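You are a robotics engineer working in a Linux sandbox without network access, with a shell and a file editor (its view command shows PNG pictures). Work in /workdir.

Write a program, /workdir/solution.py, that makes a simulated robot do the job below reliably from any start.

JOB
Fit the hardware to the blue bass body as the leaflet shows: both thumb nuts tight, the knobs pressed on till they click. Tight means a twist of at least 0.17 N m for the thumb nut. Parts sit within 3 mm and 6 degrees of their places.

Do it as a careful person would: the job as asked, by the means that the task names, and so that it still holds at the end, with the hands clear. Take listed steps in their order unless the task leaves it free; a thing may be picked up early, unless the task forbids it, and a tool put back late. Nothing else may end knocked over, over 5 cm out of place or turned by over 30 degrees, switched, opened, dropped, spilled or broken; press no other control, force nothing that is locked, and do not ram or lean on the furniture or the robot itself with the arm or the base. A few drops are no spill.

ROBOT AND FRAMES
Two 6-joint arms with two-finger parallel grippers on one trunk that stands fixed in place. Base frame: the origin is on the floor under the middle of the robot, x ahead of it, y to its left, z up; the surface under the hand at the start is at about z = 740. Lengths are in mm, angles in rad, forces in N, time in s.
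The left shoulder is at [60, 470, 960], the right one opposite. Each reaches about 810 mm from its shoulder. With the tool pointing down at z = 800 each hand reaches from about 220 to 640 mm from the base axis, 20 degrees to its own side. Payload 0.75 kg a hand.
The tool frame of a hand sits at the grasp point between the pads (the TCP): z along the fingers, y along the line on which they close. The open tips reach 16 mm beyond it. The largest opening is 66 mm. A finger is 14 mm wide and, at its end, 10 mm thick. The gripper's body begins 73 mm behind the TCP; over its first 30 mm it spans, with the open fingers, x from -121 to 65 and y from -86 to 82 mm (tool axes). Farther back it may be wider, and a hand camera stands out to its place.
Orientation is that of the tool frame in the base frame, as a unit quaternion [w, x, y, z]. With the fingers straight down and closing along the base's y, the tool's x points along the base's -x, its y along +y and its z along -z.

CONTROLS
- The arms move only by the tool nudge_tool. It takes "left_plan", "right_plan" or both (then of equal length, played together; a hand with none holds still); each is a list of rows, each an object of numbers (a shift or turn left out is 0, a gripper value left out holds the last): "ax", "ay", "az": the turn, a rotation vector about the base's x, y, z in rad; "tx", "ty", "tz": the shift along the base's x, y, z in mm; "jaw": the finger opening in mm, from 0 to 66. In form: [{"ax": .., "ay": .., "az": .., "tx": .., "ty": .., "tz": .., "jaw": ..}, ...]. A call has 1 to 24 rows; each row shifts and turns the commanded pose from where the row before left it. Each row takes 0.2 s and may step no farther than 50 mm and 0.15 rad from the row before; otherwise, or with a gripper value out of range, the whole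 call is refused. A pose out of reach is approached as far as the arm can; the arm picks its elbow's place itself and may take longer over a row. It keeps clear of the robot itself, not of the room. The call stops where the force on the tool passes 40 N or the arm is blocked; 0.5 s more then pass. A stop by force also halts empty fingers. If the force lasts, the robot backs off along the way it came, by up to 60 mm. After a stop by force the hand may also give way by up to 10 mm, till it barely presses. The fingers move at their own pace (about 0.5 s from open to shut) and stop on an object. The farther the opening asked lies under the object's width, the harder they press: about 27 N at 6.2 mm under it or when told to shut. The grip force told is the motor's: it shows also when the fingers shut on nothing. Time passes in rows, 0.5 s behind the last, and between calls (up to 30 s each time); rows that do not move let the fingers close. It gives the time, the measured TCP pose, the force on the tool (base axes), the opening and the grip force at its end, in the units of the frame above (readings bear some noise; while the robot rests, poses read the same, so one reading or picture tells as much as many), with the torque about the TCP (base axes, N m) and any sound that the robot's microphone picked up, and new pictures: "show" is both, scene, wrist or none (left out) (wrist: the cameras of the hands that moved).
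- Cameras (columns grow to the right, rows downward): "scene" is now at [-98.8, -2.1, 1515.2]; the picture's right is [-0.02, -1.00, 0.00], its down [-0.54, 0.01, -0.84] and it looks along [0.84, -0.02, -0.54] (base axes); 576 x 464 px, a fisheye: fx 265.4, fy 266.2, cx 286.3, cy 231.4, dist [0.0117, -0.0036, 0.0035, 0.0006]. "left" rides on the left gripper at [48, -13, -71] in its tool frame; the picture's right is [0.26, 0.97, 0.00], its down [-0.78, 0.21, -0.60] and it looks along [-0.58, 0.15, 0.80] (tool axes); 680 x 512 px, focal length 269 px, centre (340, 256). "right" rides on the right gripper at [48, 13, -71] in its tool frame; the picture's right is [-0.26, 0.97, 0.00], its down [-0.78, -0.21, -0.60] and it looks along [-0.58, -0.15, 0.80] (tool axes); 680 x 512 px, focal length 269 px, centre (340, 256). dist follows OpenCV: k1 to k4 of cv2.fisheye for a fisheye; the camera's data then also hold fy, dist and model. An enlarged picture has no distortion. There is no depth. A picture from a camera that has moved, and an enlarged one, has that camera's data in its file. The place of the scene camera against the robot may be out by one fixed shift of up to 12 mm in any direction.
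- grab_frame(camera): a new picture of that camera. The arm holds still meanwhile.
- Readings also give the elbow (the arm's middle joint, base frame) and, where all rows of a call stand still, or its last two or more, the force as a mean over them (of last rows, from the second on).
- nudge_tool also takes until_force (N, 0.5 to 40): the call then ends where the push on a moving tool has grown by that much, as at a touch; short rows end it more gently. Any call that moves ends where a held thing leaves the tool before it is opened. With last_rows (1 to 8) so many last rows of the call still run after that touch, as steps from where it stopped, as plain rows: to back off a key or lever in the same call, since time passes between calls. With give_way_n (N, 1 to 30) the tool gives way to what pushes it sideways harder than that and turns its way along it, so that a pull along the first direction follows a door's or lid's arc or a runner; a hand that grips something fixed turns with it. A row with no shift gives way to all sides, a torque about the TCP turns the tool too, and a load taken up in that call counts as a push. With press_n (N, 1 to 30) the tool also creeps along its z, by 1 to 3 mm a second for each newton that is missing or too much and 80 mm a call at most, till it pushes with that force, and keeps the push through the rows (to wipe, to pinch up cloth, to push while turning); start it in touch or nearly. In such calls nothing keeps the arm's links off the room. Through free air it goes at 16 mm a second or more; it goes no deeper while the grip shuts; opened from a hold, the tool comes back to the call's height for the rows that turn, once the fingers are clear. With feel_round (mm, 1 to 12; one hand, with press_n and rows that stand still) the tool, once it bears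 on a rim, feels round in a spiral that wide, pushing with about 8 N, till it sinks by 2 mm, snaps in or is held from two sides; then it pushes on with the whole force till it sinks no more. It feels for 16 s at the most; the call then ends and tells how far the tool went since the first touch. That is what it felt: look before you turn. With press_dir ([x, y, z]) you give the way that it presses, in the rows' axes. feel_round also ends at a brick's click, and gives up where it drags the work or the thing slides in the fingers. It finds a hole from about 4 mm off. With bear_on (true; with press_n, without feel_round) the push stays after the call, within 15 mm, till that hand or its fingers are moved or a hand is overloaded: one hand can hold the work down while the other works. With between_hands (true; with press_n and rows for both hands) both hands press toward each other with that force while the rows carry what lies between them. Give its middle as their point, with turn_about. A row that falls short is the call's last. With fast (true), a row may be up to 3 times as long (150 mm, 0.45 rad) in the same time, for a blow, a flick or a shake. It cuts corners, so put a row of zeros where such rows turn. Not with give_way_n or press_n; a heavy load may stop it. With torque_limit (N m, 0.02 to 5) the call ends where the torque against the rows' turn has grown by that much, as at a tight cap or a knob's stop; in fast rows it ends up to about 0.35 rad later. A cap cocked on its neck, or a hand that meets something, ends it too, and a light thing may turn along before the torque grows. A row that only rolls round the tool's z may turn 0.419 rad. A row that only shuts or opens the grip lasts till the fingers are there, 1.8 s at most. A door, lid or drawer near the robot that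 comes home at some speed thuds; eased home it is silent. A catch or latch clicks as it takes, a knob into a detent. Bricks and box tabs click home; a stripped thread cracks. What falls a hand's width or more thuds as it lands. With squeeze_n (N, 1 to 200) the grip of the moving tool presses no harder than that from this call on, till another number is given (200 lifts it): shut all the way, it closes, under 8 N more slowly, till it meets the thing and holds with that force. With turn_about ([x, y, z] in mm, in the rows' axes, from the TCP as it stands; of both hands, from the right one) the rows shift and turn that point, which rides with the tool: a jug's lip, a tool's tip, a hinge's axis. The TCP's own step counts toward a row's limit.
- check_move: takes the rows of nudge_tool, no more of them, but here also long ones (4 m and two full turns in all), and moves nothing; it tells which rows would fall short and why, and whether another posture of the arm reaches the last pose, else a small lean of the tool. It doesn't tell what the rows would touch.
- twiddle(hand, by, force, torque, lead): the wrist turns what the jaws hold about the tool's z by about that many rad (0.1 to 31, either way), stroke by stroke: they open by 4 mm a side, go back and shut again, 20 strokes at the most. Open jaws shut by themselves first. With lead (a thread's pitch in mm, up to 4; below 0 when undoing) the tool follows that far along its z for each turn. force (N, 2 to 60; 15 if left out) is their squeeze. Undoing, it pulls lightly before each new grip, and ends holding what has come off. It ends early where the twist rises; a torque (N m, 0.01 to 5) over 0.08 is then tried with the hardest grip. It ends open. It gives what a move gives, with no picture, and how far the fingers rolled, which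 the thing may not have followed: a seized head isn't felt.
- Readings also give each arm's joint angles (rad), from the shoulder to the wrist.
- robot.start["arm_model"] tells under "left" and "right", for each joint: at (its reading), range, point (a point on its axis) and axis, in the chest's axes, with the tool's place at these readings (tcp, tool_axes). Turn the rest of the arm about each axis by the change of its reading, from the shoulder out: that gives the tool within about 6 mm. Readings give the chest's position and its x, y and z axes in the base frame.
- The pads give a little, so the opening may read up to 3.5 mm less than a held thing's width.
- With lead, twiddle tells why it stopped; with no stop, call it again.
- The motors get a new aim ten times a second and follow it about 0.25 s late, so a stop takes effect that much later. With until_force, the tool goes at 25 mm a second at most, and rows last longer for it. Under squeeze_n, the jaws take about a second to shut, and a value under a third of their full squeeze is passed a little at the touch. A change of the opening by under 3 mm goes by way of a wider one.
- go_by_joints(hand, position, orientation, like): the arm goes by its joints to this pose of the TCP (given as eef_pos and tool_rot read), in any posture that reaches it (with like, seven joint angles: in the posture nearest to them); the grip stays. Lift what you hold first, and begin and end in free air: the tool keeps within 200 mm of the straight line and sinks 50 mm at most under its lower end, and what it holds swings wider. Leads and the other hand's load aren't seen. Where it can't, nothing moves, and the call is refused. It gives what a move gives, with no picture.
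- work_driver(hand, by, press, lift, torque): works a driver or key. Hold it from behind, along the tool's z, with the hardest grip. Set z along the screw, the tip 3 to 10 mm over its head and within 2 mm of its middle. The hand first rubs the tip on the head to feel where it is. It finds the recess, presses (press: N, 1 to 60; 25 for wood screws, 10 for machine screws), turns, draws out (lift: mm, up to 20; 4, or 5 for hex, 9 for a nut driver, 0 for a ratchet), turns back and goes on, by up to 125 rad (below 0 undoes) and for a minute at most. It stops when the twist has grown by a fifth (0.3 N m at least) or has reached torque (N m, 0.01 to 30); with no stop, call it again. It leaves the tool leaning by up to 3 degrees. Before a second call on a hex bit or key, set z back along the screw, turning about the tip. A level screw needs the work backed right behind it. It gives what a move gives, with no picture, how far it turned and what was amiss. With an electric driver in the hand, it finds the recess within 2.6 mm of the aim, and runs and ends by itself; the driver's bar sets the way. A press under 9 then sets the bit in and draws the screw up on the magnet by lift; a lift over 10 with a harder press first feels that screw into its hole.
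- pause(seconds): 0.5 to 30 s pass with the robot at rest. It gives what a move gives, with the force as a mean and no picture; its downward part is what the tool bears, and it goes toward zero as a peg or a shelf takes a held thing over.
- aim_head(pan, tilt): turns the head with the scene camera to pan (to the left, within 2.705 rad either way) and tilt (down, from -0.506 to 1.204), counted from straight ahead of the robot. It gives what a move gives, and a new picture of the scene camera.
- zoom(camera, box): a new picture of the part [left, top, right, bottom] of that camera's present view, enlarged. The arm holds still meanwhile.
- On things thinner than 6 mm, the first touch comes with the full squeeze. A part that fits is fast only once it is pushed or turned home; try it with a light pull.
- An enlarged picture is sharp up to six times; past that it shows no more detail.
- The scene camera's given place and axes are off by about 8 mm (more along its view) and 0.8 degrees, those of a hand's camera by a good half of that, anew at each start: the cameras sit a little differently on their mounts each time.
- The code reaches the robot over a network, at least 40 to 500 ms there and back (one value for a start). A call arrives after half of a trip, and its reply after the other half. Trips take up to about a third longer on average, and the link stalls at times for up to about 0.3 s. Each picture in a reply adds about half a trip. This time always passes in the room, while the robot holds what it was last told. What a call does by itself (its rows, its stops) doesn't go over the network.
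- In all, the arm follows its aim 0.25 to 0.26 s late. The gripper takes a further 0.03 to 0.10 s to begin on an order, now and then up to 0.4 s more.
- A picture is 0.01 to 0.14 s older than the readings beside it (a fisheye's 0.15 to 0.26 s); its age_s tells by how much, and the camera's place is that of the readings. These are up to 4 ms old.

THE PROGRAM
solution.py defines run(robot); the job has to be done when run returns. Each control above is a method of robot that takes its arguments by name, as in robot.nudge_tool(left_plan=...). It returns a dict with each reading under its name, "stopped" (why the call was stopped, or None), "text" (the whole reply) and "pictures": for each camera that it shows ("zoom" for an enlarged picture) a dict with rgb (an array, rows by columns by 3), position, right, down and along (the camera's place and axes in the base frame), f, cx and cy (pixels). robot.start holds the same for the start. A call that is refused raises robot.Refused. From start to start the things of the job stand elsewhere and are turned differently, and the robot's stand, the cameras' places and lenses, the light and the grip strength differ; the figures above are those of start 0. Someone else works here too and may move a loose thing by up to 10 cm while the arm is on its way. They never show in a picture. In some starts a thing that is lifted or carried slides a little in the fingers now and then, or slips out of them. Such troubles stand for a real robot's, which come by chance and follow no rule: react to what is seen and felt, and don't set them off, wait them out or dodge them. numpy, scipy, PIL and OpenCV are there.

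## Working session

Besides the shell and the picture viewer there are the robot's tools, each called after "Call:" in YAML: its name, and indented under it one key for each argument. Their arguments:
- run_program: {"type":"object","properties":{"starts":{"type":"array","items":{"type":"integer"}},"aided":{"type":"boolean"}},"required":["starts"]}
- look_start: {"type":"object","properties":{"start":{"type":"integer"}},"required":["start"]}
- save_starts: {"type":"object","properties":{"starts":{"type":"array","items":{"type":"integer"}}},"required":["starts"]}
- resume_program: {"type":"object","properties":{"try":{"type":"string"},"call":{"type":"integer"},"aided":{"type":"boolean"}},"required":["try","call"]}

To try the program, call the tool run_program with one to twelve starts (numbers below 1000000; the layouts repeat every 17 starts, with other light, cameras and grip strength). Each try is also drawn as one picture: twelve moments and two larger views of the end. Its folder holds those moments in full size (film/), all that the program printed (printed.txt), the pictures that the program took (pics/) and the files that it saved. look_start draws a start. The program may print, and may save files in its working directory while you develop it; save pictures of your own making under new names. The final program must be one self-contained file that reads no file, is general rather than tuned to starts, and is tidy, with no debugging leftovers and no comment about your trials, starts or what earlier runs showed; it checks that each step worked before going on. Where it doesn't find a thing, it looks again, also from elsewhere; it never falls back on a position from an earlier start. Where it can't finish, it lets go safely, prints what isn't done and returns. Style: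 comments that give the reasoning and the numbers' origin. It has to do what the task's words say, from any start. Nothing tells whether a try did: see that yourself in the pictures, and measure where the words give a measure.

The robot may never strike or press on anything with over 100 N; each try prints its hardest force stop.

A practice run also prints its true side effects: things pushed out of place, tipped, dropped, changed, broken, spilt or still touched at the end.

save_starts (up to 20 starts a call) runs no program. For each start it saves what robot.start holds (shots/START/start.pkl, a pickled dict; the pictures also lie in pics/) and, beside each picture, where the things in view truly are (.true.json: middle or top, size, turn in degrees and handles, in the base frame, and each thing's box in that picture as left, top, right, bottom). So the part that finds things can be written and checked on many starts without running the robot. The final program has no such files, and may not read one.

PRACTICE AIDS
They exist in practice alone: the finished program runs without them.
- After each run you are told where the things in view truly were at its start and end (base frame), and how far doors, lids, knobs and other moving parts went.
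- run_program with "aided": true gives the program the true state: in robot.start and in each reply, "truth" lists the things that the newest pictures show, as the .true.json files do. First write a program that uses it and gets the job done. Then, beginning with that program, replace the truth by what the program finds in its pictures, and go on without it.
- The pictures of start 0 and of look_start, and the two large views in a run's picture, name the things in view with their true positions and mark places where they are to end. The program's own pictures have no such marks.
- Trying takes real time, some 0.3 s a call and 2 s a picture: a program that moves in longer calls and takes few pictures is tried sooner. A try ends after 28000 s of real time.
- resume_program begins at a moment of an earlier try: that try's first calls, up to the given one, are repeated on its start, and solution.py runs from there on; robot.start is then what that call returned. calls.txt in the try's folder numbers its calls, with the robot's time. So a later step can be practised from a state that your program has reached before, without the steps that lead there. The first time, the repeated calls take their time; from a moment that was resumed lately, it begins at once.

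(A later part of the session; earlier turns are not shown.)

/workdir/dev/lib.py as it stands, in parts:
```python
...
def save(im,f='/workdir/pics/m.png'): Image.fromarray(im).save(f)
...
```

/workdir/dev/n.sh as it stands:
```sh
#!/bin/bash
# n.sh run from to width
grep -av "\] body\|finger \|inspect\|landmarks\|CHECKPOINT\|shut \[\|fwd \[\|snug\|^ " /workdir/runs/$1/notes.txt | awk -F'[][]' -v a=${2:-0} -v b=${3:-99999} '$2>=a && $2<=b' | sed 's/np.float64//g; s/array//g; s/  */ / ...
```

View /workdir/pics/m.png

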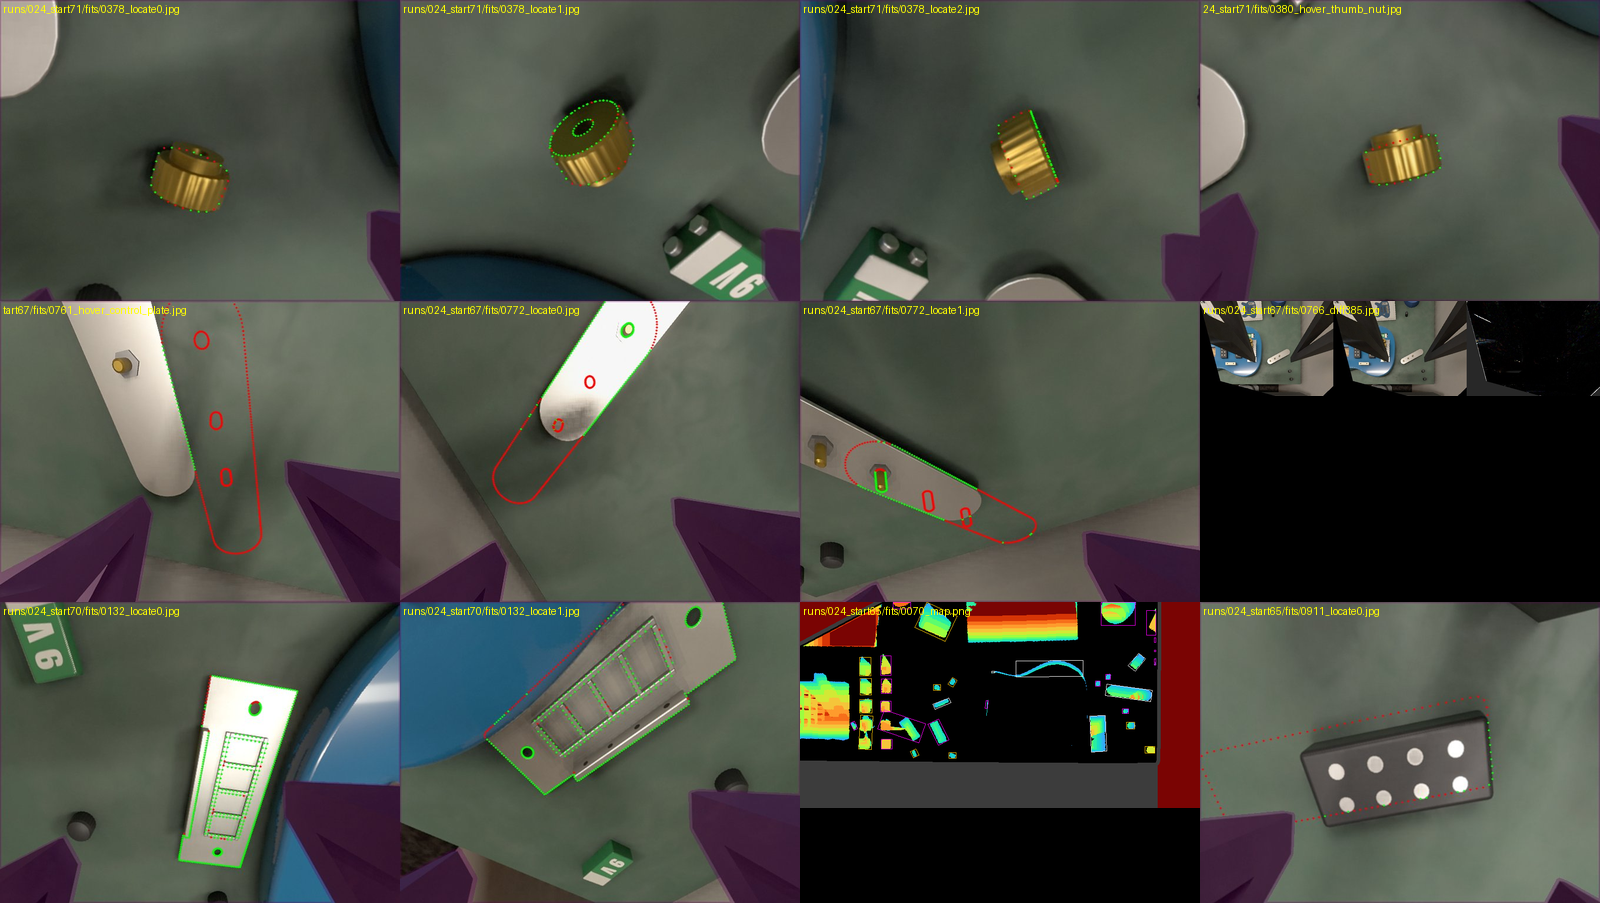

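```bash
cd /workdir && for s in 64 65 66 69 71; do echo == $s; dev/n.sh 024_start$s 0 99999 150 | grep -a "TROUBLE\|blocked\|located\|changes" | head -$([ $s = 65 ] && echo 19 || echo 4) | sed 's/the commanded.*//'; done; echo; for s in 64 65 66 67 68 69; do echo -n "$s misses: "; grep -a "\] IN " runs/024_start$s/notes.txt | awk '{printf "%s%s ", substr($3,1,2), $NF}'; echo; done; grep -ah "\] RESULT\|REVIEW" runs/024_start6[4689]/notes.txt | grep -av "nut\|knob" | sed 's/^\[[0-9]*\] RESULT //; s/  */ /g' | sort | awk '{printf "%s | ", $0} NR%3==0{print ""}'
```

```text
== 64
[759] TROUBLE battery it is no longer where it was
[764] changes [(0.38, ([ 507., -533., 749.]))]
[771] located battery 437 26 lie 0 [ 510.9 -531.29 739.5 -0.25 -0.14 60.5 ] [(245, 5), (245, 5), (243, 5)]
== 65
[139] TROUBLE bridge stopped in row 4 (right hand): the held thing left the tool; 
[145] changes [(1.05, ([ 356., -517., 746.])), (0.13, ([ 396., -542., 746.]))]
[152] located bridge 1216 188 lie 0 [ 400.99 -561.21 738.13 -0.92 -0.53 -140.1 ] [(382, 5), (359, 5), (359, 5)]
[191] TROUBLE thumb nut stopped in row 7 (right hand): the held thing left the tool; 
[197] changes []
[204] located thumb nut 25 68 lie 5 [ 431.32 -447.16 749.49 -0.25 -173.18 -1.13] [(-43, 5), (-105, 1), (-139, 0)]
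[212] located thumb nut 2 90 lie 5 [ 424.52 -627.34 749.44 -0. -179.84 0.03] [(-90, 5), (-116, 1), (-294, 0)]
[250] located thumb nut 79 14 lie 5 [ 388.04 -582.3 754.92 -178. 0.02 2.46] [(59, 5), (35, 5), (19, 0)]
[258] TROUBLE thumb nut stopped in row 14 (right hand): the held thing left the tool; 
[264] changes [(0.21, ([ 425., -479., 746.]))]
[272] located thumb nut 260 37 lie 0 [ 423.72 -478.66 737.74 0.44 0.19 0.01] [(219, 0), (15, 5), (6, 5)]
[552] blocked [-2.25 0.71 -3.08 -0.33 -0.5 0.03] [ -0.21 -0.01 17.69 6.99 -11.66 -5.29]
[553] TROUBLE saddle something is in the hand's way
[736] TROUBLE saddle it is no longer where it was
[741] changes [(0.39, ([303., -61., 746.])), (0.17, ([309., 205., 746.])), (0.21, ([302., -71., 746.])), (1.08, ([ 356., -393., 788.]))]
[749] located saddle 64 173 lie 1 [297.59 198.13 733.88 71.17 -69.22 -72.55] [(-120, 2), (-120, 5), (-124, 3)]
[757] located saddle 294 50 lie 0 [302.52 -57.98 740.03 -2.32 -1.3 179.8 ] [(234, 0), (206, 1), (174, 5)]
[787] TROUBLE saddle it isn't seen in its place
[792] changes [(0.18, ([309., 205., 746.])), (0.54, ([ 523., -395., 796.]))]
== 66
[797] blocked [-1.63 -1.64 -3.49 0.03 -0.1 0.19] [ 0.29 -1.08 7.14 4.32 -5.77 -1.69]
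[798] TROUBLE thumb rest something is in the hand's way
== 69
[121] TROUBLE bridge stopped in row 1 (right hand): the held thing left the tool; 
[127] changes [(0.54, ([ 327., -447., 747.])), (0.06, ([ 442., -267., 789.])), (0.3, ([ 334., -453., 747.]))]
[134] located bridge 1174 278 lie 0 [ 441.43 -259.75 785.87 -12.37 0.77 0.31] [(488, 5), (483, 5), (468, 5)]
[679] changes [(0.82, ([345., -59., 789.]))]
== 71
[270] TROUBLE thumb nut stopped in row 1 (right hand): the held thing left the tool; 
[276] changes [(0.68, ([ 537., -408., 746.]))]
[283] located thumb nut 164 57 lie 1 [ 536.75 -405.13 753.51 79.6 52.08 52.32] [(87, 2), (-24, 2), (-36, 1)]
[290] located thumb nut 159 53 lie 1 [ 536.64 -405.81 754.72 78.78 52.56 52.29] [(104, 2), (3, 1), (-26, 2)]

64 misses: br0 th0 th0 sa0 sa0 sa0 sa0 pi0 pi0 th0 ba0 co0 kn0 kn2 kn0 
65 misses: br0 th0 th0 sa0 sa0 sa0 sa0 pi0 
66 misses: br0 th0 th0 sa0 sa0 sa0 sa0 pi0 pi0 th0 ba0 co0 kn0 kn1 kn0 
67 misses: br0 th0 th0 sa0 sa0 sa0 sa0 pi0 pi0 th0 ba0 
68 misses: br0 th0 th0 sa0 sa1 sa0 sa2 pi0 pi0 th0 ba0 co0 kn0 kn0 kn0 
69 misses: br0 th0 th0 sa0 sa0 sa0 sa0 pi0 pi0 th0 ba0 co0 kn0 kn0 kn2 
[889] REVIEW control plate [-0.1 0.22 -0.14 0.17 -0.72 -0.54] | battery [ 0.79 0.3 -1.36 0.24 -0.6 0.39] | battery [ 0.9 0.08 -1.8 0.24 0.17 0.3 ] | 
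battery [ 1.27 0.81 -1.06 0.44 -0.41 0.04] | battery [-0.87 0.54 -1.46 0. 0.26 0.45] | bridge [ 0.06 -0.17 -0.07 0.83 0.3 -0.04] | 
bridge [ 0.35 -0.2 0.18 0.31 -0.13 0.07] | bridge [ 0.38 -0.51 0.33 0.7 0.08 0.07] | bridge [ 0.47 0.36 -0.22 0.22 0.39 -0.13] | 
control plate [ 0.38 -0.69 -0.36 -0.14 -0.01 -0.19] | control plate [ 0.52 0.03 0.03 -0.2 0.03 -0.28] | control plate [ 0.58 -0.44 0.06 -0.08 -0.07 -0.08] | 
control plate [ 0.93 -0.05 1.39 0.06 -0.04 0.07] | pickup [ 0.02 0.2 -1.51 -0.09 -0.01 -0.4 ] | pickup [ 0.19 0.64 -1.04 0.47 0.11 0.24] | 
pickup [ 0.56 0.4 -0.8 0.04 -0.26 -0.04] | pickup [ 0.58 0.62 -0.91 0.29 0.09 -0.28] | pickup [ 0.79 0.24 -1.31 0.21 0.01 -0.11] | 
pickup [ 0.85 0.08 -0.57 -0.63 0.08 0.03] | pickup [-0.37 -0.58 -1.15 -0.12 -0.19 0.09] | pickup [-0.63 -0.66 -0.91 -0.33 -0.18 0.01] | 
saddle [ 0.26 -0.98 0.07 -0.13 0.4 -0.06] | saddle [ 0.5 -0.7 1.1 -0.96 -0.67 0.24] | saddle [ 0.6 -0.99 -0.47 0.09 -1.24 0.23] | 
saddle [ 0.64 0.59 0.46 -0.38 -0.15 -0.19] | saddle [ 0.85 0.11 0.13 -0.22 -1.06 0.31] | saddle [ 0.98 -0.15 0.82 -0.66 -0.11 0.04] | 
saddle [-0.16 -0.89 -1.56 0.02 0.77 -0.42] | saddle [-0.22 0.64 0.53 -0.69 0.36 0.03] | saddle [-0.29 0.7 0.59 0.49 -0.59 0.08] | 
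saddle [-0.38 -0.13 0.44 -0.17 -0.47 -0.39] | saddle [-0.47 -0.71 1.49 -0.07 0.74 -0.06] | saddle [-0.49 0.42 0.59 0.05 -0.4 0.13] | 
saddle [-0.52 0.34 0.86 0.7 0.3 -0.22] | saddle [-0.88 1.13 0.06 0.51 1.39 -0.01] | saddle [0.34 0.79 0.14 0.39 0.57 0. ] | 
saddle [0.6 0.26 0.62 0.51 0.15 0.14] | thumb rest [ 0.26 -0.46 -1.15 -0.23 0.17 -0.06] | thumb rest [-0.06 0.16 -0.72 -0.14 0.36 0.39] | 
thumb rest [-0.14 0.07 -0.64 0.45 0.1 -0.06] | thumb rest [-0.25 -0.07 -0.47 -0.24 0.24 -0.27] | 
```

```bash
cd /workdir && dev/n.sh 024_start65 184 260 140 | grep -av "changes\|located\|!"; echo; dev/n.sh 024_start65 545 560 140; echo; dev/n.sh 024_start65 715 830 140 | grep -av "changes"; echo; dev/n.sh 024_start66 783 803 140; echo;  dev/n.sh 024_start69 668 690 140; dev/n.sh 024_start69 880 890 140
```

```text
[184] hover thumb nut [0.79] 78 [-0.6 -0.3 -0.81 0.14 0.17 -0. ]
[188] grip at [-0.63 0.55 -0.68 0.35 0.11 0.16]
[189] width 23.1 33.4
[191] TROUBLE thumb nut stopped in row 7 (right hand): the held thing left the tool; the commanded pose is now the measured one
[250] direct thumb nut [ 386.62 -582.99 753.81 -180. 0.02 0. ] 0.0 None
[250] relay right 5.28 3.83 [ 460. -520. 738.81 0. 0. 0. ] tilt 24.0 skew 0.0
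[252] hover thumb nut [0.94] 29 [ 0.7 -1.28 -0.82 -0.01 0.08 -0. ]
[255] grip at [ 0.15 -0.4 -0.19 0.02 0.14 0.07]
[256] width 23.0 32.6
[258] TROUBLE thumb nut stopped in row 14 (right hand): the held thing left the tool; the commanded pose is now the measured one

[552] blocked [-2.25 0.71 -3.08 -0.33 -0.5 0.03] [ -0.21 -0.01 17.69 6.99 -11.66 -5.29]
[553] TROUBLE saddle something is in the hand's way
[555] direct saddle [587.59 57.07 738.81 0. 0. 147.11] 1.33 None
[555] relay left 7.67 6.06 [320. 0. 738.81 0. 0. 80. ] tilt -27.0 skew 15.0
[558] hover saddle [0.55] 61 [ 0.96 0.54 -4.25 -0.04 0.02 0.33]

[716] direct saddle [309.93 203.93 738.81 0. 0. 22.02] 1.33 None
[716] relay left 2.21 0.87 [320. 0. 738.81 0. 0. 0. ] tilt 10.0 skew 0.0
[718] hover saddle [0.75] 86 [ 2.49 -0.02 -1.93 -0.08 -0.06 -0. ]
[723] grip at [ 0.12 -0.46 -0.23 -0.38 0.02 -0.14]
[724] width 13.8 33.2
[727] held saddle 1.0 80 [-1.46 0.21 1.81 -0.17 -0.33 -0.04] 13.8
[727] held saddle 1.0 80 [-1.51 0.16 1.92 -0.29 -0.56 -0.12] 13.8
[730] set down [-0.04 -1.19 0.57 0.08 0.18 -0.22]
[733] direct saddle [320.04 1.19 738.81 0. 0. 0.22] 1.33 1.33
[736] hover saddle [0.0] 0 [0. 0. 0. 0. 0. 0.]
[736] TROUBLE saddle it is no longer where it was
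[749] located saddle 64 173 lie 1 [297.59 198.13 733.88 71.17 -69.22 -72.55] [(-120, 2), (-120, 5), (-124, 3)]
[757] located saddle 294 50 lie 0 [302.52 -57.98 740.03 -2.32 -1.3 179.8 ] [(234, 0), (206, 1), (174, 5)]
[757] direct saddle [302.83 -58.13 738.81 -0. -0. 179.67] 1.33 1.98
[760] hover saddle [0.83] 96 [-0.15 -0.87 -0.97 0.74 0.1 -0.31]
[763] grip at [-0.88 0.61 -0.69 0.1 -0.13 -0.06]
[764] width 20.7 33.2
[768] seated bridge 0.89 161 [ 0.53 -0.18 -0.16 0.15 -0.46 0.03] sd [0.05 0.03 0.1 0.28 0.22 0.05]
[769] held saddle 1.0 80 [-0.06 0.31 2.31 -0.42 0.1 0.12] 20.7
[769] held saddle 1.0 80 [-0.06 0.38 2.48 -0.55 0.52 -0.05] 20.7
[769] slip [-0.23 -0.05 -1.92] [ 0.1 -0.42 -0.12]
[775] lined up [-0.25 -0.42 -0.5 0.04 0.39 -0.02]
[776] dipped [ 0.55 0.96 0.82 -0.07 0.19 0.06]
[777] lowered -2.0 [ 0.87 0.3 -0.13 -0.16 0.08 0.19]
[777] IN saddle 0
[787] seated saddle 0.87 199 [ 0.23 0.2 2.42 0.71 -1.29 0.23] sd [0.05 0.03 0.08 0.14 0.33 0.15]
[787] seated saddle 0.88 201 [ 0.25 0.21 2.5 0.69 -1.51 0.22] sd [0.05 0.03 0.08 0.14 0.34 0.15]
[787] RESULT saddle [ 0.23 0.2 2.42 0.71 -1.29 0.23]
[787] TROUBLE saddle it isn't seen in its place
[800] located saddle 59 177 lie 5 [ 289.88 203.56 742.83 -127.3 -124.73 -3.28] [(-123, 1), (-123, 2), (-124, 3)]
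[808] located saddle 312 36 lie 0 [ 518.03 -395.31 785.98 1.19 -1.34 -89.92] [(246, 0), (156, 5), (156, 5)]
[816] seated saddle 0.82 186 [ 0.67 0.51 0.4 1.25 -0.44 0.2 ] sd [0.05 0.03 0.08 0.16 0.36 0.15]
[816] seated saddle 0.86 196 [0.39 0.52 0.54 1.21 0.74 0.08] sd [0.05 0.03 0.08 0.17 0.36 0.15]
[816] RESULT saddle [ 0.67 0.51 0.4 1.25 -0.44 0.2 ]
[819] seated saddle 0.99 109 [-0.11 0.01 0.09 -0.46 0.02 0.09] sd [0.19 0.04 0.31 0.18 0.81 0.18]
[820] seated saddle 0.97 90 [ 0.15 -0.46 -0.04 -1.63 -0.15 0.22] sd [0.13 0.07 0.32 0.2 0.56 0.23]
[821] seated saddle 0.97 68 [-0.12 -0.13 0.19 -0.49 0.05 0.09] sd [0.13 0.25 0.32 0.89 0.57 0.31]
[822] seated saddle 0.96 88 [-0.04 -0.16 0.1 -0.31 0.53 0.09] sd [0.14 0.22 0.32 0.51 0.62 0.33]
[826] direct pickup [393.29 112.31 738.81 0. 0. 25.46] 0.0 None
[826] relay left 1.75 0.87 [340. 60. 738.81 0. 0. 60. ] tilt 10.0 skew 0.0
[828] hover pickup [0.94] 201 [ 0.34 -0.28 0.28 -0.41 0.2 0.08]
[830] grip at [-0.42 -0.8 -0.18 -0.11 -0.13 0.03]

[784] direct thumb rest [278.87 61.06 739.07 0. 0. 179.66] 0.0 0.36
[787] hover thumb rest [0.96] 129 [-0.41 -2.55 -0.45 0.04 0.27 0.15]
[797] blocked [-1.63 -1.64 -3.49 0.03 -0.1 0.19] [ 0.29 -1.08 7.14 4.32 -5.77 -1.69]
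[798] TROUBLE thumb rest something is in the hand's way
[800] direct thumb rest [278.87 61.06 739.07 0. 0. 179.66] 0.0 4.59
[803] hover thumb rest [0.92] 121 [-0.23 -2.48 -0.22 0.05 -0.3 0.09]

[669] held thumb rest 0.35 34 [-0.28 0.42 1.22 0.18 0.52 0.86] 15.5
[669] held thumb rest 0.39 40 [ 0.88 -0.06 0.01 -0.32 -4.83 2.42] 15.5
[671] set down [-0.52 0.54 1.61 0.1 -0.28 -0.07]
[679] changes [(0.82, ([345., -59., 789.]))]
[686] located thumb rest 383 5 lie 0 [353.29 -34.06 781.07 0.46 0.32 61.32] [(378, 0), (284, 5), (284, 5)]
[686] direct thumb rest [353.68 -34.83 781.66 0. 0. 61.31] 0.0 0.0
[688] hover thumb rest [0.94] 126 [ 0.22 -0.67 -0.94 0.01 -0.01 0.02]
[690] grip at [-0.33 0.47 -0.65 0.07 0.06 -0.13]
[882] seated control plate 1.0 201 [-0.65 -0.69 0.65 -2.59 -0.48 -0.08] sd [0.12 0.1 0.13 0.34 0.27 0.06]
[889] seated control plate 0.93 278 [-0.1 0.22 -0.14 0.17 -0.72 -0.54] sd [0.2 0.13 0.13 0.56 0.15 0.03]
[889] seated control plate 0.97 292 [-0.66 -0.78 0.22 -4.77 -0.62 -0.55] sd [0.21 0.13 0.14 0.58 0.15 0.03]
[889] REVIEW control plate [-0.1 0.22 -0.14 0.17 -0.72 -0.54]
[890] STATS [((0.45), 17, (2.5), (0.12)), ((0.7), 12, (1.8), (0.0)), ((0.9), 22, (1.5), (0.0)), ((2.0), 28, (0.2), (0.0))]
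[890] real 2260 s
```

```bash
cd /workdir && python3 - <<'E'
from PIL import Image
import glob
fs=sorted(glob.glob('runs/024_start65/fits/0197_diff*')+glob.glob('runs/024_start65/fits/0741_diff*'))
ims=[Image.open(f) for f in fs]; W=max(i.width for i in ims)
m=Image.new('RGB',(W,sum(i.height for i in ims))); y=0
for i in ims: m.paste(i,(0,y)); y+=i.height
m.save('pics/m.png'); print(fs,m.size)
E
```

```text
['runs/024_start65/fits/0197_diff384.jpg', 'runs/024_start65/fits/0197_diff96.jpg', 'runs/024_start65/fits/0741_diff388.jpg', 'runs/024_start65/fits/0741_diff95.jpg'] (1260, 1200)
```

View /workdir/pics/m.png

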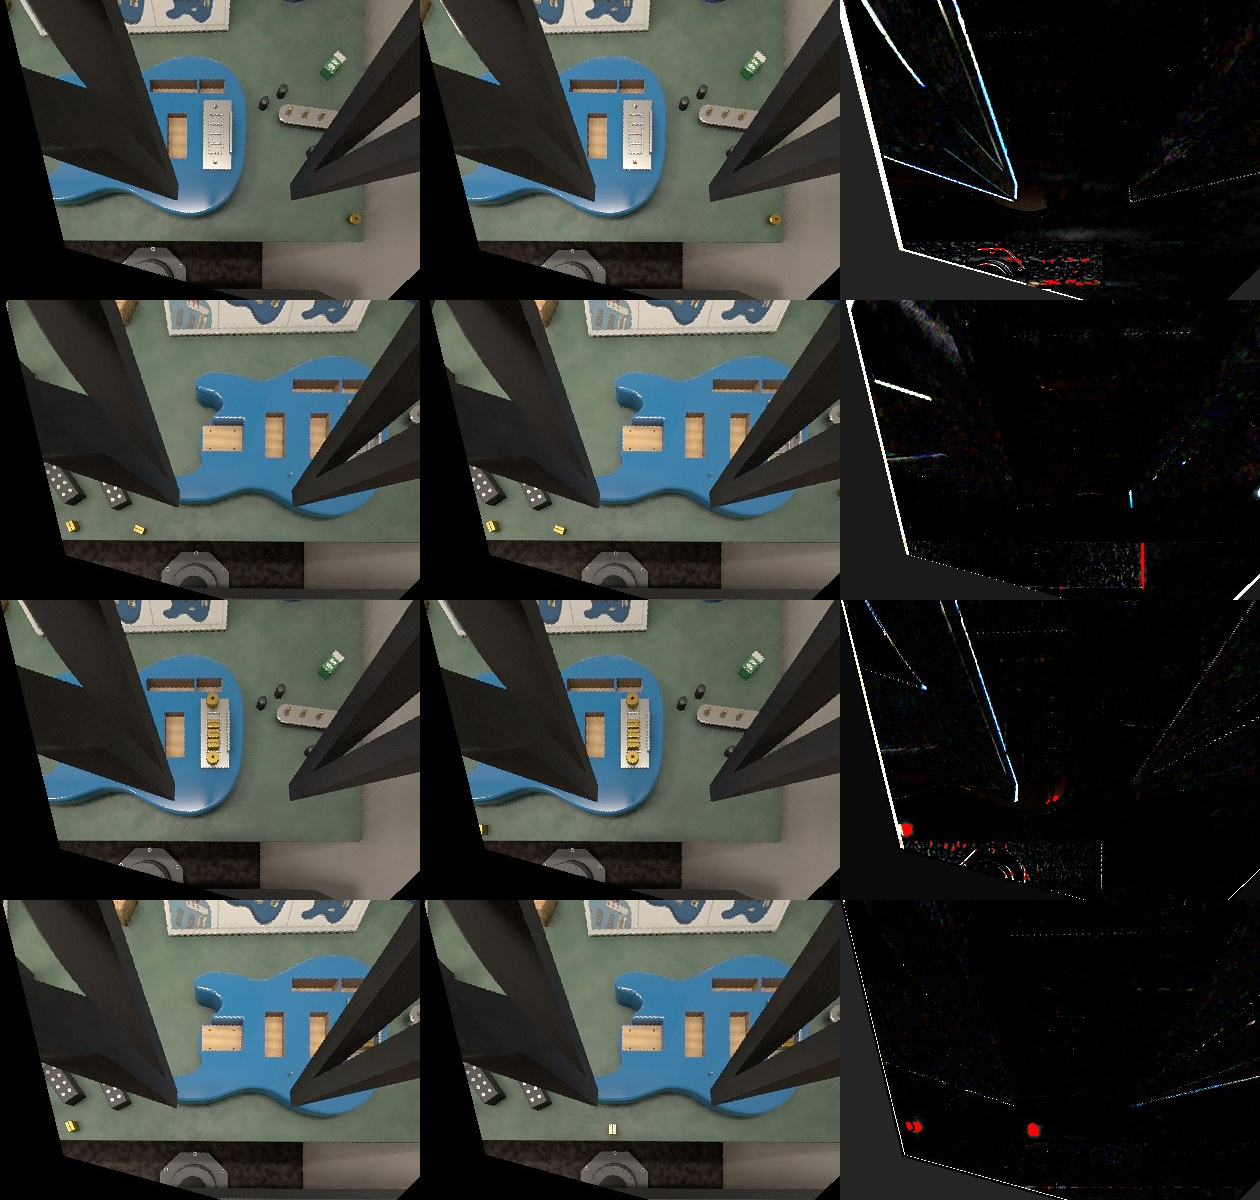

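```bash
cd /workdir && wc -l src/* && cat src/10_geometry.py src/20_edges.py
```

```text
    98 src/10_geometry.py
   292 src/20_edges.py
   183 src/30_things.py
   198 src/40_arm.py
    65 src/50_calibration.py
   210 src/55_bench.py
   141 src/60_rig.py
   210 src/70_plan.py
   243 src/80_job.py
   126 src/82_search.py
   134 src/85_fetch.py
   150 src/87_fit.py
    39 src/88_tighten.py
   142 src/90_run.py
  2231 total
import contextlib
import functools
import itertools

import cv2
import numpy as np
from scipy import ndimage


# ---------------------------------------------------------------------------
# Rigid motions. A pose is a 4x4 matrix, a twist is (shift, rotation vector).
# ---------------------------------------------------------------------------

def rotation(vector):
    return cv2.Rodrigues(np.asarray(vector, float))[0]


def rotation_vector(matrix):
    return cv2.Rodrigues(np.ascontiguousarray(matrix, float))[0].ravel()


def pose(position=(0, 0, 0), axes=np.eye(3)):
    T = np.eye(4)
    T[:3, :3] = axes
    T[:3, 3] = position
    return T


def flat_pose(x=0.0, y=0.0, z=0.0, yaw=0.0):
    return pose((x, y, z), rotation((0, 0, yaw)))


def from_twist(twist):
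    return pose(twist[:3], rotation(twist[3:]))


def to_twist(T):
    return np.r_[T[:3, 3], rotation_vector(T[:3, :3])]


def inverse(T):
    return pose(-T[:3, :3].T @ T[:3, 3], T[:3, :3].T)


def apply(T, points):
    return np.asarray(points, float) @ T[:3, :3].T + T[:3, 3]


def raised(T, height):
    return flat_pose(z=height) @ T


def adjoint(T):
    """Takes a small twist from the frame of T to the frame that T is given in."""
    R = T[:3, :3]
    return np.block([[R, np.cross(T[:3, 3], R.T).T], [np.zeros((3, 3)), R]])


def yaw_of(T):
    return np.arctan2(T[1, 0], T[0, 0])


def turn_about(point, vector):
    return pose(point, rotation(vector)) @ pose(-np.asarray(point))


def tilt_of(T):
    """Angle in degrees between the z axis of T and the vertical."""
    return np.degrees(np.arccos(np.clip(T[2, 2], -1, 1)))


def wrap(angle, period=2 * np.pi):
    return (angle + period / 2) % period - period / 2


def unit(v):
    return v / (np.linalg.norm(v, axis=-1, keepdims=True) + 1e-12)


def spread(mm, degrees):
    """Covariance of a twist from standard deviations of its shift and its turn."""
    return np.diag(np.r_[np.broadcast_to(mm, 3), np.radians(np.broadcast_to(degrees, 3))] ** 2.0)


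def quaternion_axes(quaternion):
    w, *v = unit(np.asarray(quaternion, float))
    return rotation(unit(np.array(v)) * 2 * np.arctan2(np.linalg.norm(v), w))


def tool_axes(yaw, tilt=0.0):
    """Fingers down, the hand's camera behind them as seen along `yaw`; a positive tilt
    swings the fingertips ahead about the closing line, which stays level."""
    return rotation((0, 0, yaw)) @ rotation((0, -tilt, 0)) @ np.diag([-1.0, 1, -1])


def corners(xs, ys, zs):
    return np.array([(x, y, z) for x in xs for y in ys for z in zs], float)


# ---------------------------------------------------------------------------
# Pictures, and fitting the edges of a known shape to them
# ---------------------------------------------------------------------------

# Signed edge detectors: weights on the steps of log red, green and blue from the
# outside of an outline to its inside. ANY takes a step of whatever colour.
ANY = (0.0, 0.0, 0.0)
DARKER = (-0.58, -0.58, -0.58)
LIGHTER = (0.58, 0.58, 0.58)
WARMER = (0.7, 0.0, -0.7)


def picture_pose(picture):
    axes = np.stack([picture["right"], picture["down"], picture["along"]], 1)
    u, _, vt = np.linalg.svd(axes)
    return pose(picture["position"], u @ vt)


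class View:
    """An undistorted picture, the pose of its camera and the pixels that are not hidden."""

    def __init__(self, picture, camera):
        self.rgb = np.ascontiguousarray(picture["rgb"])
        self.f = float(picture["f"])
        self.centre = np.array([picture["cx"], picture["cy"]], float)
        self.camera = camera
        self.smooth = cv2.GaussianBlur(self.rgb.astype(np.float32), (0, 0), 0.7)
        self.open = np.zeros(self.rgb.shape[:2], np.uint8)
        self.open[2:-2, 2:-2] = 1

    def project(self, points):
        """Pixel coordinates (whole numbers at the pixels' middles) and depths."""
        local = apply(inverse(self.camera), points)
        depth = local[..., 2]
        return self.centre - 0.5 + self.f * local[..., :2] / np.maximum(depth, 1)[..., None], depth

    def on_level(self, pixels, z):
        """Where the rays through these pixels meet the level z."""
        plane = (np.asarray(pixels, float) - self.centre + 0.5) / self.f
        rays = np.concatenate([plane, np.ones_like(plane[..., :1])], -1) @ self.camera[:3, :3].T
        eye = self.camera[:3, 3]
        return eye + rays * ((z - eye[2]) / np.minimum(rays[..., 2], -1e-3))[..., None]

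    def cover(self, image, points, margin=0):
        """Clears in `image` what the convex hull of the points covers."""
        pixels, depth = self.project(points)
        if (depth > 1).sum() >= 3:
            hull = cv2.convexHull(np.clip(pixels[depth > 1], -2e4, 2e4).round().astype(np.int32))
            cv2.fillConvexPoly(image, hull, 0)
            if margin >= 1:
                cv2.polylines(image, [hull], True, 0, int(2 * margin))

    def hide(self, points, margin=0):
        self.cover(self.open, points, margin)

    def shows(self, points):
        pixels, depth = self.project(points)
        return (depth > 1) & (sample(self.open, pixels, cv2.INTER_NEAREST) > 0)


def sample(image, pixels, how=cv2.INTER_LINEAR):
    """Values of the image at pixels of any array shape; zero outside."""
    flat = np.clip(pixels, -1e4, 1e4).astype(np.float32).reshape(-1, 2)
    if not len(flat):
        return np.zeros(pixels.shape[:-1] + image.shape[2:], image.dtype)
    grid = np.pad(flat, ((0, -len(flat) % 256), (0, 0))).reshape(-1, 256, 2)
    values = cv2.remap(image, grid, None, how).reshape((-1,) + image.shape[2:])
    return values[:len(flat)].reshape(pixels.shape[:-1] + image.shape[2:])


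def segment(a, b, inward, detector=ANY, step=1.5):
    """Edge samples along a straight line: rows of point, direction, inward, detector."""
    a, b = np.array(a, float), np.array(b, float)
    count = max(2, round(np.linalg.norm(b - a) / step))
    points = a + (np.arange(count)[:, None] + 0.5) / count * (b - a)
    return np.c_[points, np.tile(np.r_[unit(b - a), inward, detector], (count, 1))]


def rectangle(x, y, z, length, width, detector=ANY, step=1.5):
    """Edge samples round a level rectangle, its very corners left out."""
    a, b, rows = length / 2, width / 2, []
    for s in (-1, 1):
        rows.append(segment((x + s * a, y - b + 0.5, z), (x + s * a, y + b - 0.5, z), (-s, 0, 0), detector, step))
        rows.append(segment((x - a + 0.5, y + s * b, z), (x + a - 0.5, y + s * b, z), (0, -s, 0), detector, step))
    return np.vstack(rows)


def ring(x, y, z, radius, count=24):
    angle = np.arange(count) * 2 * np.pi / count
    return np.c_[x + radius * np.cos(angle), y + radius * np.sin(angle), np.full(count, float(z))]


def circle(x, y, z, radius, detector=ANY, count=16):
    points = ring(x, y, z, radius, count)
    inward = unit([x, y, z] - points)
    return np.c_[points, np.cross(inward, (0, 0, 1)), inward, np.tile(detector, (count, 1))]


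def moved(T, rows):
    """Edge samples taken from the frame of T to the frame that T is given in."""
    R = T[:3, :3].T
    return np.c_[apply(T, rows[:, :3]), rows[:, 3:6] @ R, rows[:, 6:9] @ R, rows[:, 9:]]


def turned(profile, x=0.0, y=0.0, count=48):
    """Vertices of a convex solid of revolution from (radius, z) pairs."""
    return np.vstack([ring(x, y, z, radius, count) for radius, z in profile])


def block(xs, ys, zs, rounding=0.0):
    """Vertices of a box whose edges are rounded."""
    if not rounding:
        return corners(xs, ys, zs)
    inner = corners(*[(low + rounding, high - rounding) for low, high in (xs, ys, zs)])
    ball = unit(corners((0, 0.4, 1), (0, 0.4, 1), (0, 0.4, 1))[1:])
    return np.vstack([c + rounding * ball * np.sign(c - inner.mean(0)) for c in inner])


class Shape:
    """Convex pieces, which give the outline from any side, and marks on faces that look up.
    Screens are pieces that only hide; what lies under the floor is sunk out of sight.
    `step` is the spacing of the samples along the outline, for all pieces or for each."""

    def __init__(self, pieces=(), marks=(), step=1.5, screens=(), floor=-np.inf):
        self.pieces = list(pieces)
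        self.marks = np.vstack(marks) if len(marks) else np.zeros((0, 12))
        self.step = np.broadcast_to(step, len(self.pieces))
        self.screens = list(screens)
        self.floor = floor
        self.points = np.vstack(self.pieces + [self.marks[:, :3]])

    def edges(self, view, T):
        """The edge samples that the view can show with the shape at T."""
        eye = apply(inverse(T), view.camera[:3, 3])
        pixels = [view.project(apply(T, piece))[0].astype(np.float32) for piece in self.pieces + self.screens]
        orders = [cv2.convexHull(p, returnPoints=False).ravel() for p in pixels]
        hulls = [p[order] for p, order in zip(pixels, orders)]
        rows = [self.marks[self.marks[:, 2] < eye[2]] if self.pieces else self.marks]
        for k, piece in enumerate(self.pieces + self.screens):
            # Only a piece that stands above a mark can hide it.
            marks = rows[0]
            covered = within(hulls[k], view.project(apply(T, marks[:, :3]))[0], 2)
            rows[0] = marks[~(covered & (marks[:, 2] < piece[:, 2].max() - 1))]
        for k, piece in enumerate(self.pieces):
            outline = self.outline(piece[orders[k]], piece.mean(0), eye, self.step[k])
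            for other, hull in zip(self.pieces + self.screens, hulls):
                if other is not piece:
                    covered = within(hull, view.project(apply(T, outline[:, :3]))[0], 2)
                    outline = outline[~(covered & (outline[:, 2] < other[:, 2].max() + 2))]
            rows.append(outline)
        rows = np.vstack(rows)
        return rows[view.shows(apply(T, rows[:, :3])) & (rows[:, 2] > self.floor)]

    @staticmethod
    def outline(loop, middle, eye, step):
        sides = np.roll(loop, -1, 0) - loop
        sight = unit(loop - eye)
        lengths = np.linalg.norm(np.cross(sides, sight), axis=1) + 1e-9
        ends = np.cumsum(lengths)
        along = np.arange(step / 2, ends[-1], step)
        k = np.searchsorted(ends, along)
        points = loop[k] + sides[k] * (1 - (ends[k] - along) / lengths[k])[:, None]
        inward = unit(np.cross(sides[k], sight[k]))
        inward *= np.sign(((middle - points) * inward).sum(1))[:, None]
        return np.c_[points, unit(sides[k]), inward, np.zeros_like(points)]


def within(hull, pixels, margin):
    """Which pixels lie in a convex polygon or within the margin of it."""
    sides = unit(np.roll(hull, -1, 0) - hull)
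    outward = np.c_[sides[:, 1], -sides[:, 0]]
    outward *= np.sign(((hull - hull.mean(0)) * outward).sum())
    return (pixels @ outward.T - (hull * outward).sum(1) < margin).all(1)


class Profiles:
    """Colour profiles across the expected edges, and how each edge moves with the pose."""

    def __init__(self, views, shape, T, cov):
        parts = [self.lay_out(view, shape.edges(view, T), T) for view in views]
        self.rows, self.pixels, self.normals, self.J = (np.concatenate(column) for column in zip(*parts))
        self.view_of = np.concatenate([np.full(len(part[0]), k) for k, part in enumerate(parts)])
        self.count = len(self.rows)
        if not self.count:
            return
        self.sigma = np.sqrt(np.einsum("ij,jk,ik->i", self.J, cov, self.J))
        self.reach = int(np.clip(3.2 * np.percentile(self.sigma, 90) + 4, 6, 220))
        offsets = np.arange(-self.reach, self.reach + 1.0)
        colours, shown = [], []
        for view, (_, pixels, normals, _) in zip(views, parts):
            line = pixels[:, None] + offsets[:, None] * normals[:, None]
            aside = 1.2 * normals[:, None, ::-1] * (1, -1)
            colours.append(sum(sample(view.smooth, line + k * aside) for k in (-1, 0, 1)) / 3)
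            shown.append(sample(view.open, line, cv2.INTER_NEAREST))
        self.colours = np.concatenate(colours)
        # Steps of the logarithm count alike in light and shade; the 12 grey levels
        # keep the grain of the darkest parts from counting as edges.
        steps = np.gradient(np.log(self.colours + 12), axis=1)
        detector = self.rows[:, 9:]
        signed = np.einsum("isc,ic->is", steps, detector)
        strength = np.where(detector.any(1)[:, None], np.maximum(signed, 0), np.linalg.norm(steps, axis=2))
        self.strength = strength * ndimage.minimum_filter1d(np.concatenate(shown), 3, axis=1)

    @staticmethod
    def lay_out(view, rows, T):
        points = rows[:, :3]

        def shift(direction):
            return (view.project(apply(T, points + 0.01 * direction))[0] - pixels) / 0.01

        pixels = view.project(apply(T, points))[0]
        normals = unit(shift(rows[:, 3:6]))[:, ::-1] * (1, -1)
        normals *= np.where((shift(rows[:, 6:9]) * normals).sum(1) < 0, -1, 1)[:, None]
        by_shift = np.stack([(shift(axis) * normals).sum(1) for axis in np.eye(3)], 1)
        return rows, pixels, normals, np.c_[by_shift, np.cross(points, by_shift)]

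    def search(self, cov, rng):
        """The twist within the covariance that lays most samples on edges: a swarm of
        guesses, thinned and drawn tighter as the edges are sharpened."""
        response = (self.strength / (self.strength + 0.08)).astype(np.float32)
        root = np.linalg.cholesky(cov)
        pick = np.arange(0, self.count, max(1, self.count // 160))
        response, moves = response[pick], (self.J[pick] @ root).astype(np.float32)
        swarm = 1.3 * rng.standard_normal((3000, 6)).astype(np.float32)
        scale = 0.3
        while True:
            blur = scale * np.median(self.sigma)
            widened = ndimage.maximum_filter1d(response, 2 * int(blur / 2) + 1, axis=1)
            widened = np.pad(ndimage.gaussian_filter1d(widened, max(0.5, blur / 2), axis=1), ((0, 0), (1, 1)))
            index = np.clip(np.rint(swarm @ moves.T) + self.reach + 1, 0, 2 * self.reach + 2).astype(np.intp)
            score = widened[np.arange(len(pick)), index].mean(1) - 0.002 * (swarm ** 2).sum(1)
            swarm = swarm[np.argsort(-score)[:50]]
            if blur < 0.6:
                return root @ swarm[0]
            swarm = np.repeat(swarm, 24, 0) + scale * rng.standard_normal((1200, 6)).astype(np.float32)
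            scale *= 0.65

    def nearest_edges(self, window):
        """Offset in pixels to the best edge near each sample, and whether there is one."""
        offsets = np.arange(-self.reach, self.reach + 1.0)
        strength, rows = self.strength, np.arange(self.count)
        peaks = strength * (strength >= ndimage.maximum_filter1d(strength, 3, axis=1))
        worth = peaks / (peaks + 0.15) * np.exp(-0.5 * (offsets / window) ** 2)
        k = worth[:, 3:-3].argmax(1) + 3
        # The logarithm draws an edge toward its dark side, so its place is taken from the
        # plain colours: it lies where they have gone half of their way.
        local = self.colours[rows[:, None], k[:, None] + np.arange(-3, 4)]
        steps = np.diff(local, axis=1)
        way = unit(local[:, 5] - local[:, 1])
        weight = np.maximum(np.einsum("isc,ic->is", steps, way), 0) ** 2 + 1e-9
        found = offsets[k] + weight @ (np.arange(6) - 2.5) / weight.sum(1)
        return found, peaks[rows, k] > 0.035


class Fit:
    """Pose of a shape that best explains the edges in some views, given a guess and its
    covariance (a twist in the shape's frame). `support` is the share of the visible edge
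    samples that found an edge; `information` and `pull` are the normal equations."""

    PIXEL_NOISE = 0.8  # generous, as the errors along one edge are not independent

    def __init__(self, views, shape, guess, cov):
        self.T, self.cov, self.support, self.count, self.missed = guess, cov, 0.0, 0, 0
        rng = np.random.default_rng(0)
        for share in (1.0, 0.06):
            profiles = Profiles(views, shape, self.T, share * cov)
            if profiles.count < 12:
                return
            if np.median(profiles.sigma) > 1.0:
                self.T = self.T @ from_twist(profiles.search(share * cov, rng))
        prior = np.linalg.inv(cov)
        for window in (2.5, 1.8, 1.4, 1.2):
            profiles = Profiles(views, shape, self.T, 0 * cov)
            if profiles.count < 12:
                return
            offsets, found = profiles.nearest_edges(window)
            J, step = profiles.J, np.zeros(6)
            astray = to_twist(inverse(guess) @ self.T)
            for _ in range(4):
                misfit = offsets - J @ step
                weight = found / (1 + (misfit / (0.5 * window)) ** 2) ** 2 / self.PIXEL_NOISE ** 2
                self.information = (J.T * weight) @ J
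                step = np.linalg.solve(self.information + prior, J.T @ (weight * offsets) - prior @ astray)
            self.T = self.T @ from_twist(step)
        misfit = offsets - J @ step
        self.pull = J.T @ (weight * misfit)
        self.cov = np.linalg.inv(self.information + prior)
        self.profiles, self.misfit = profiles, misfit
        self.matched = found & (abs(misfit) < 1.3)
        self.support, self.count, self.missed = self.matched.mean(), int(self.matched.sum()), int((~self.matched).sum())
```

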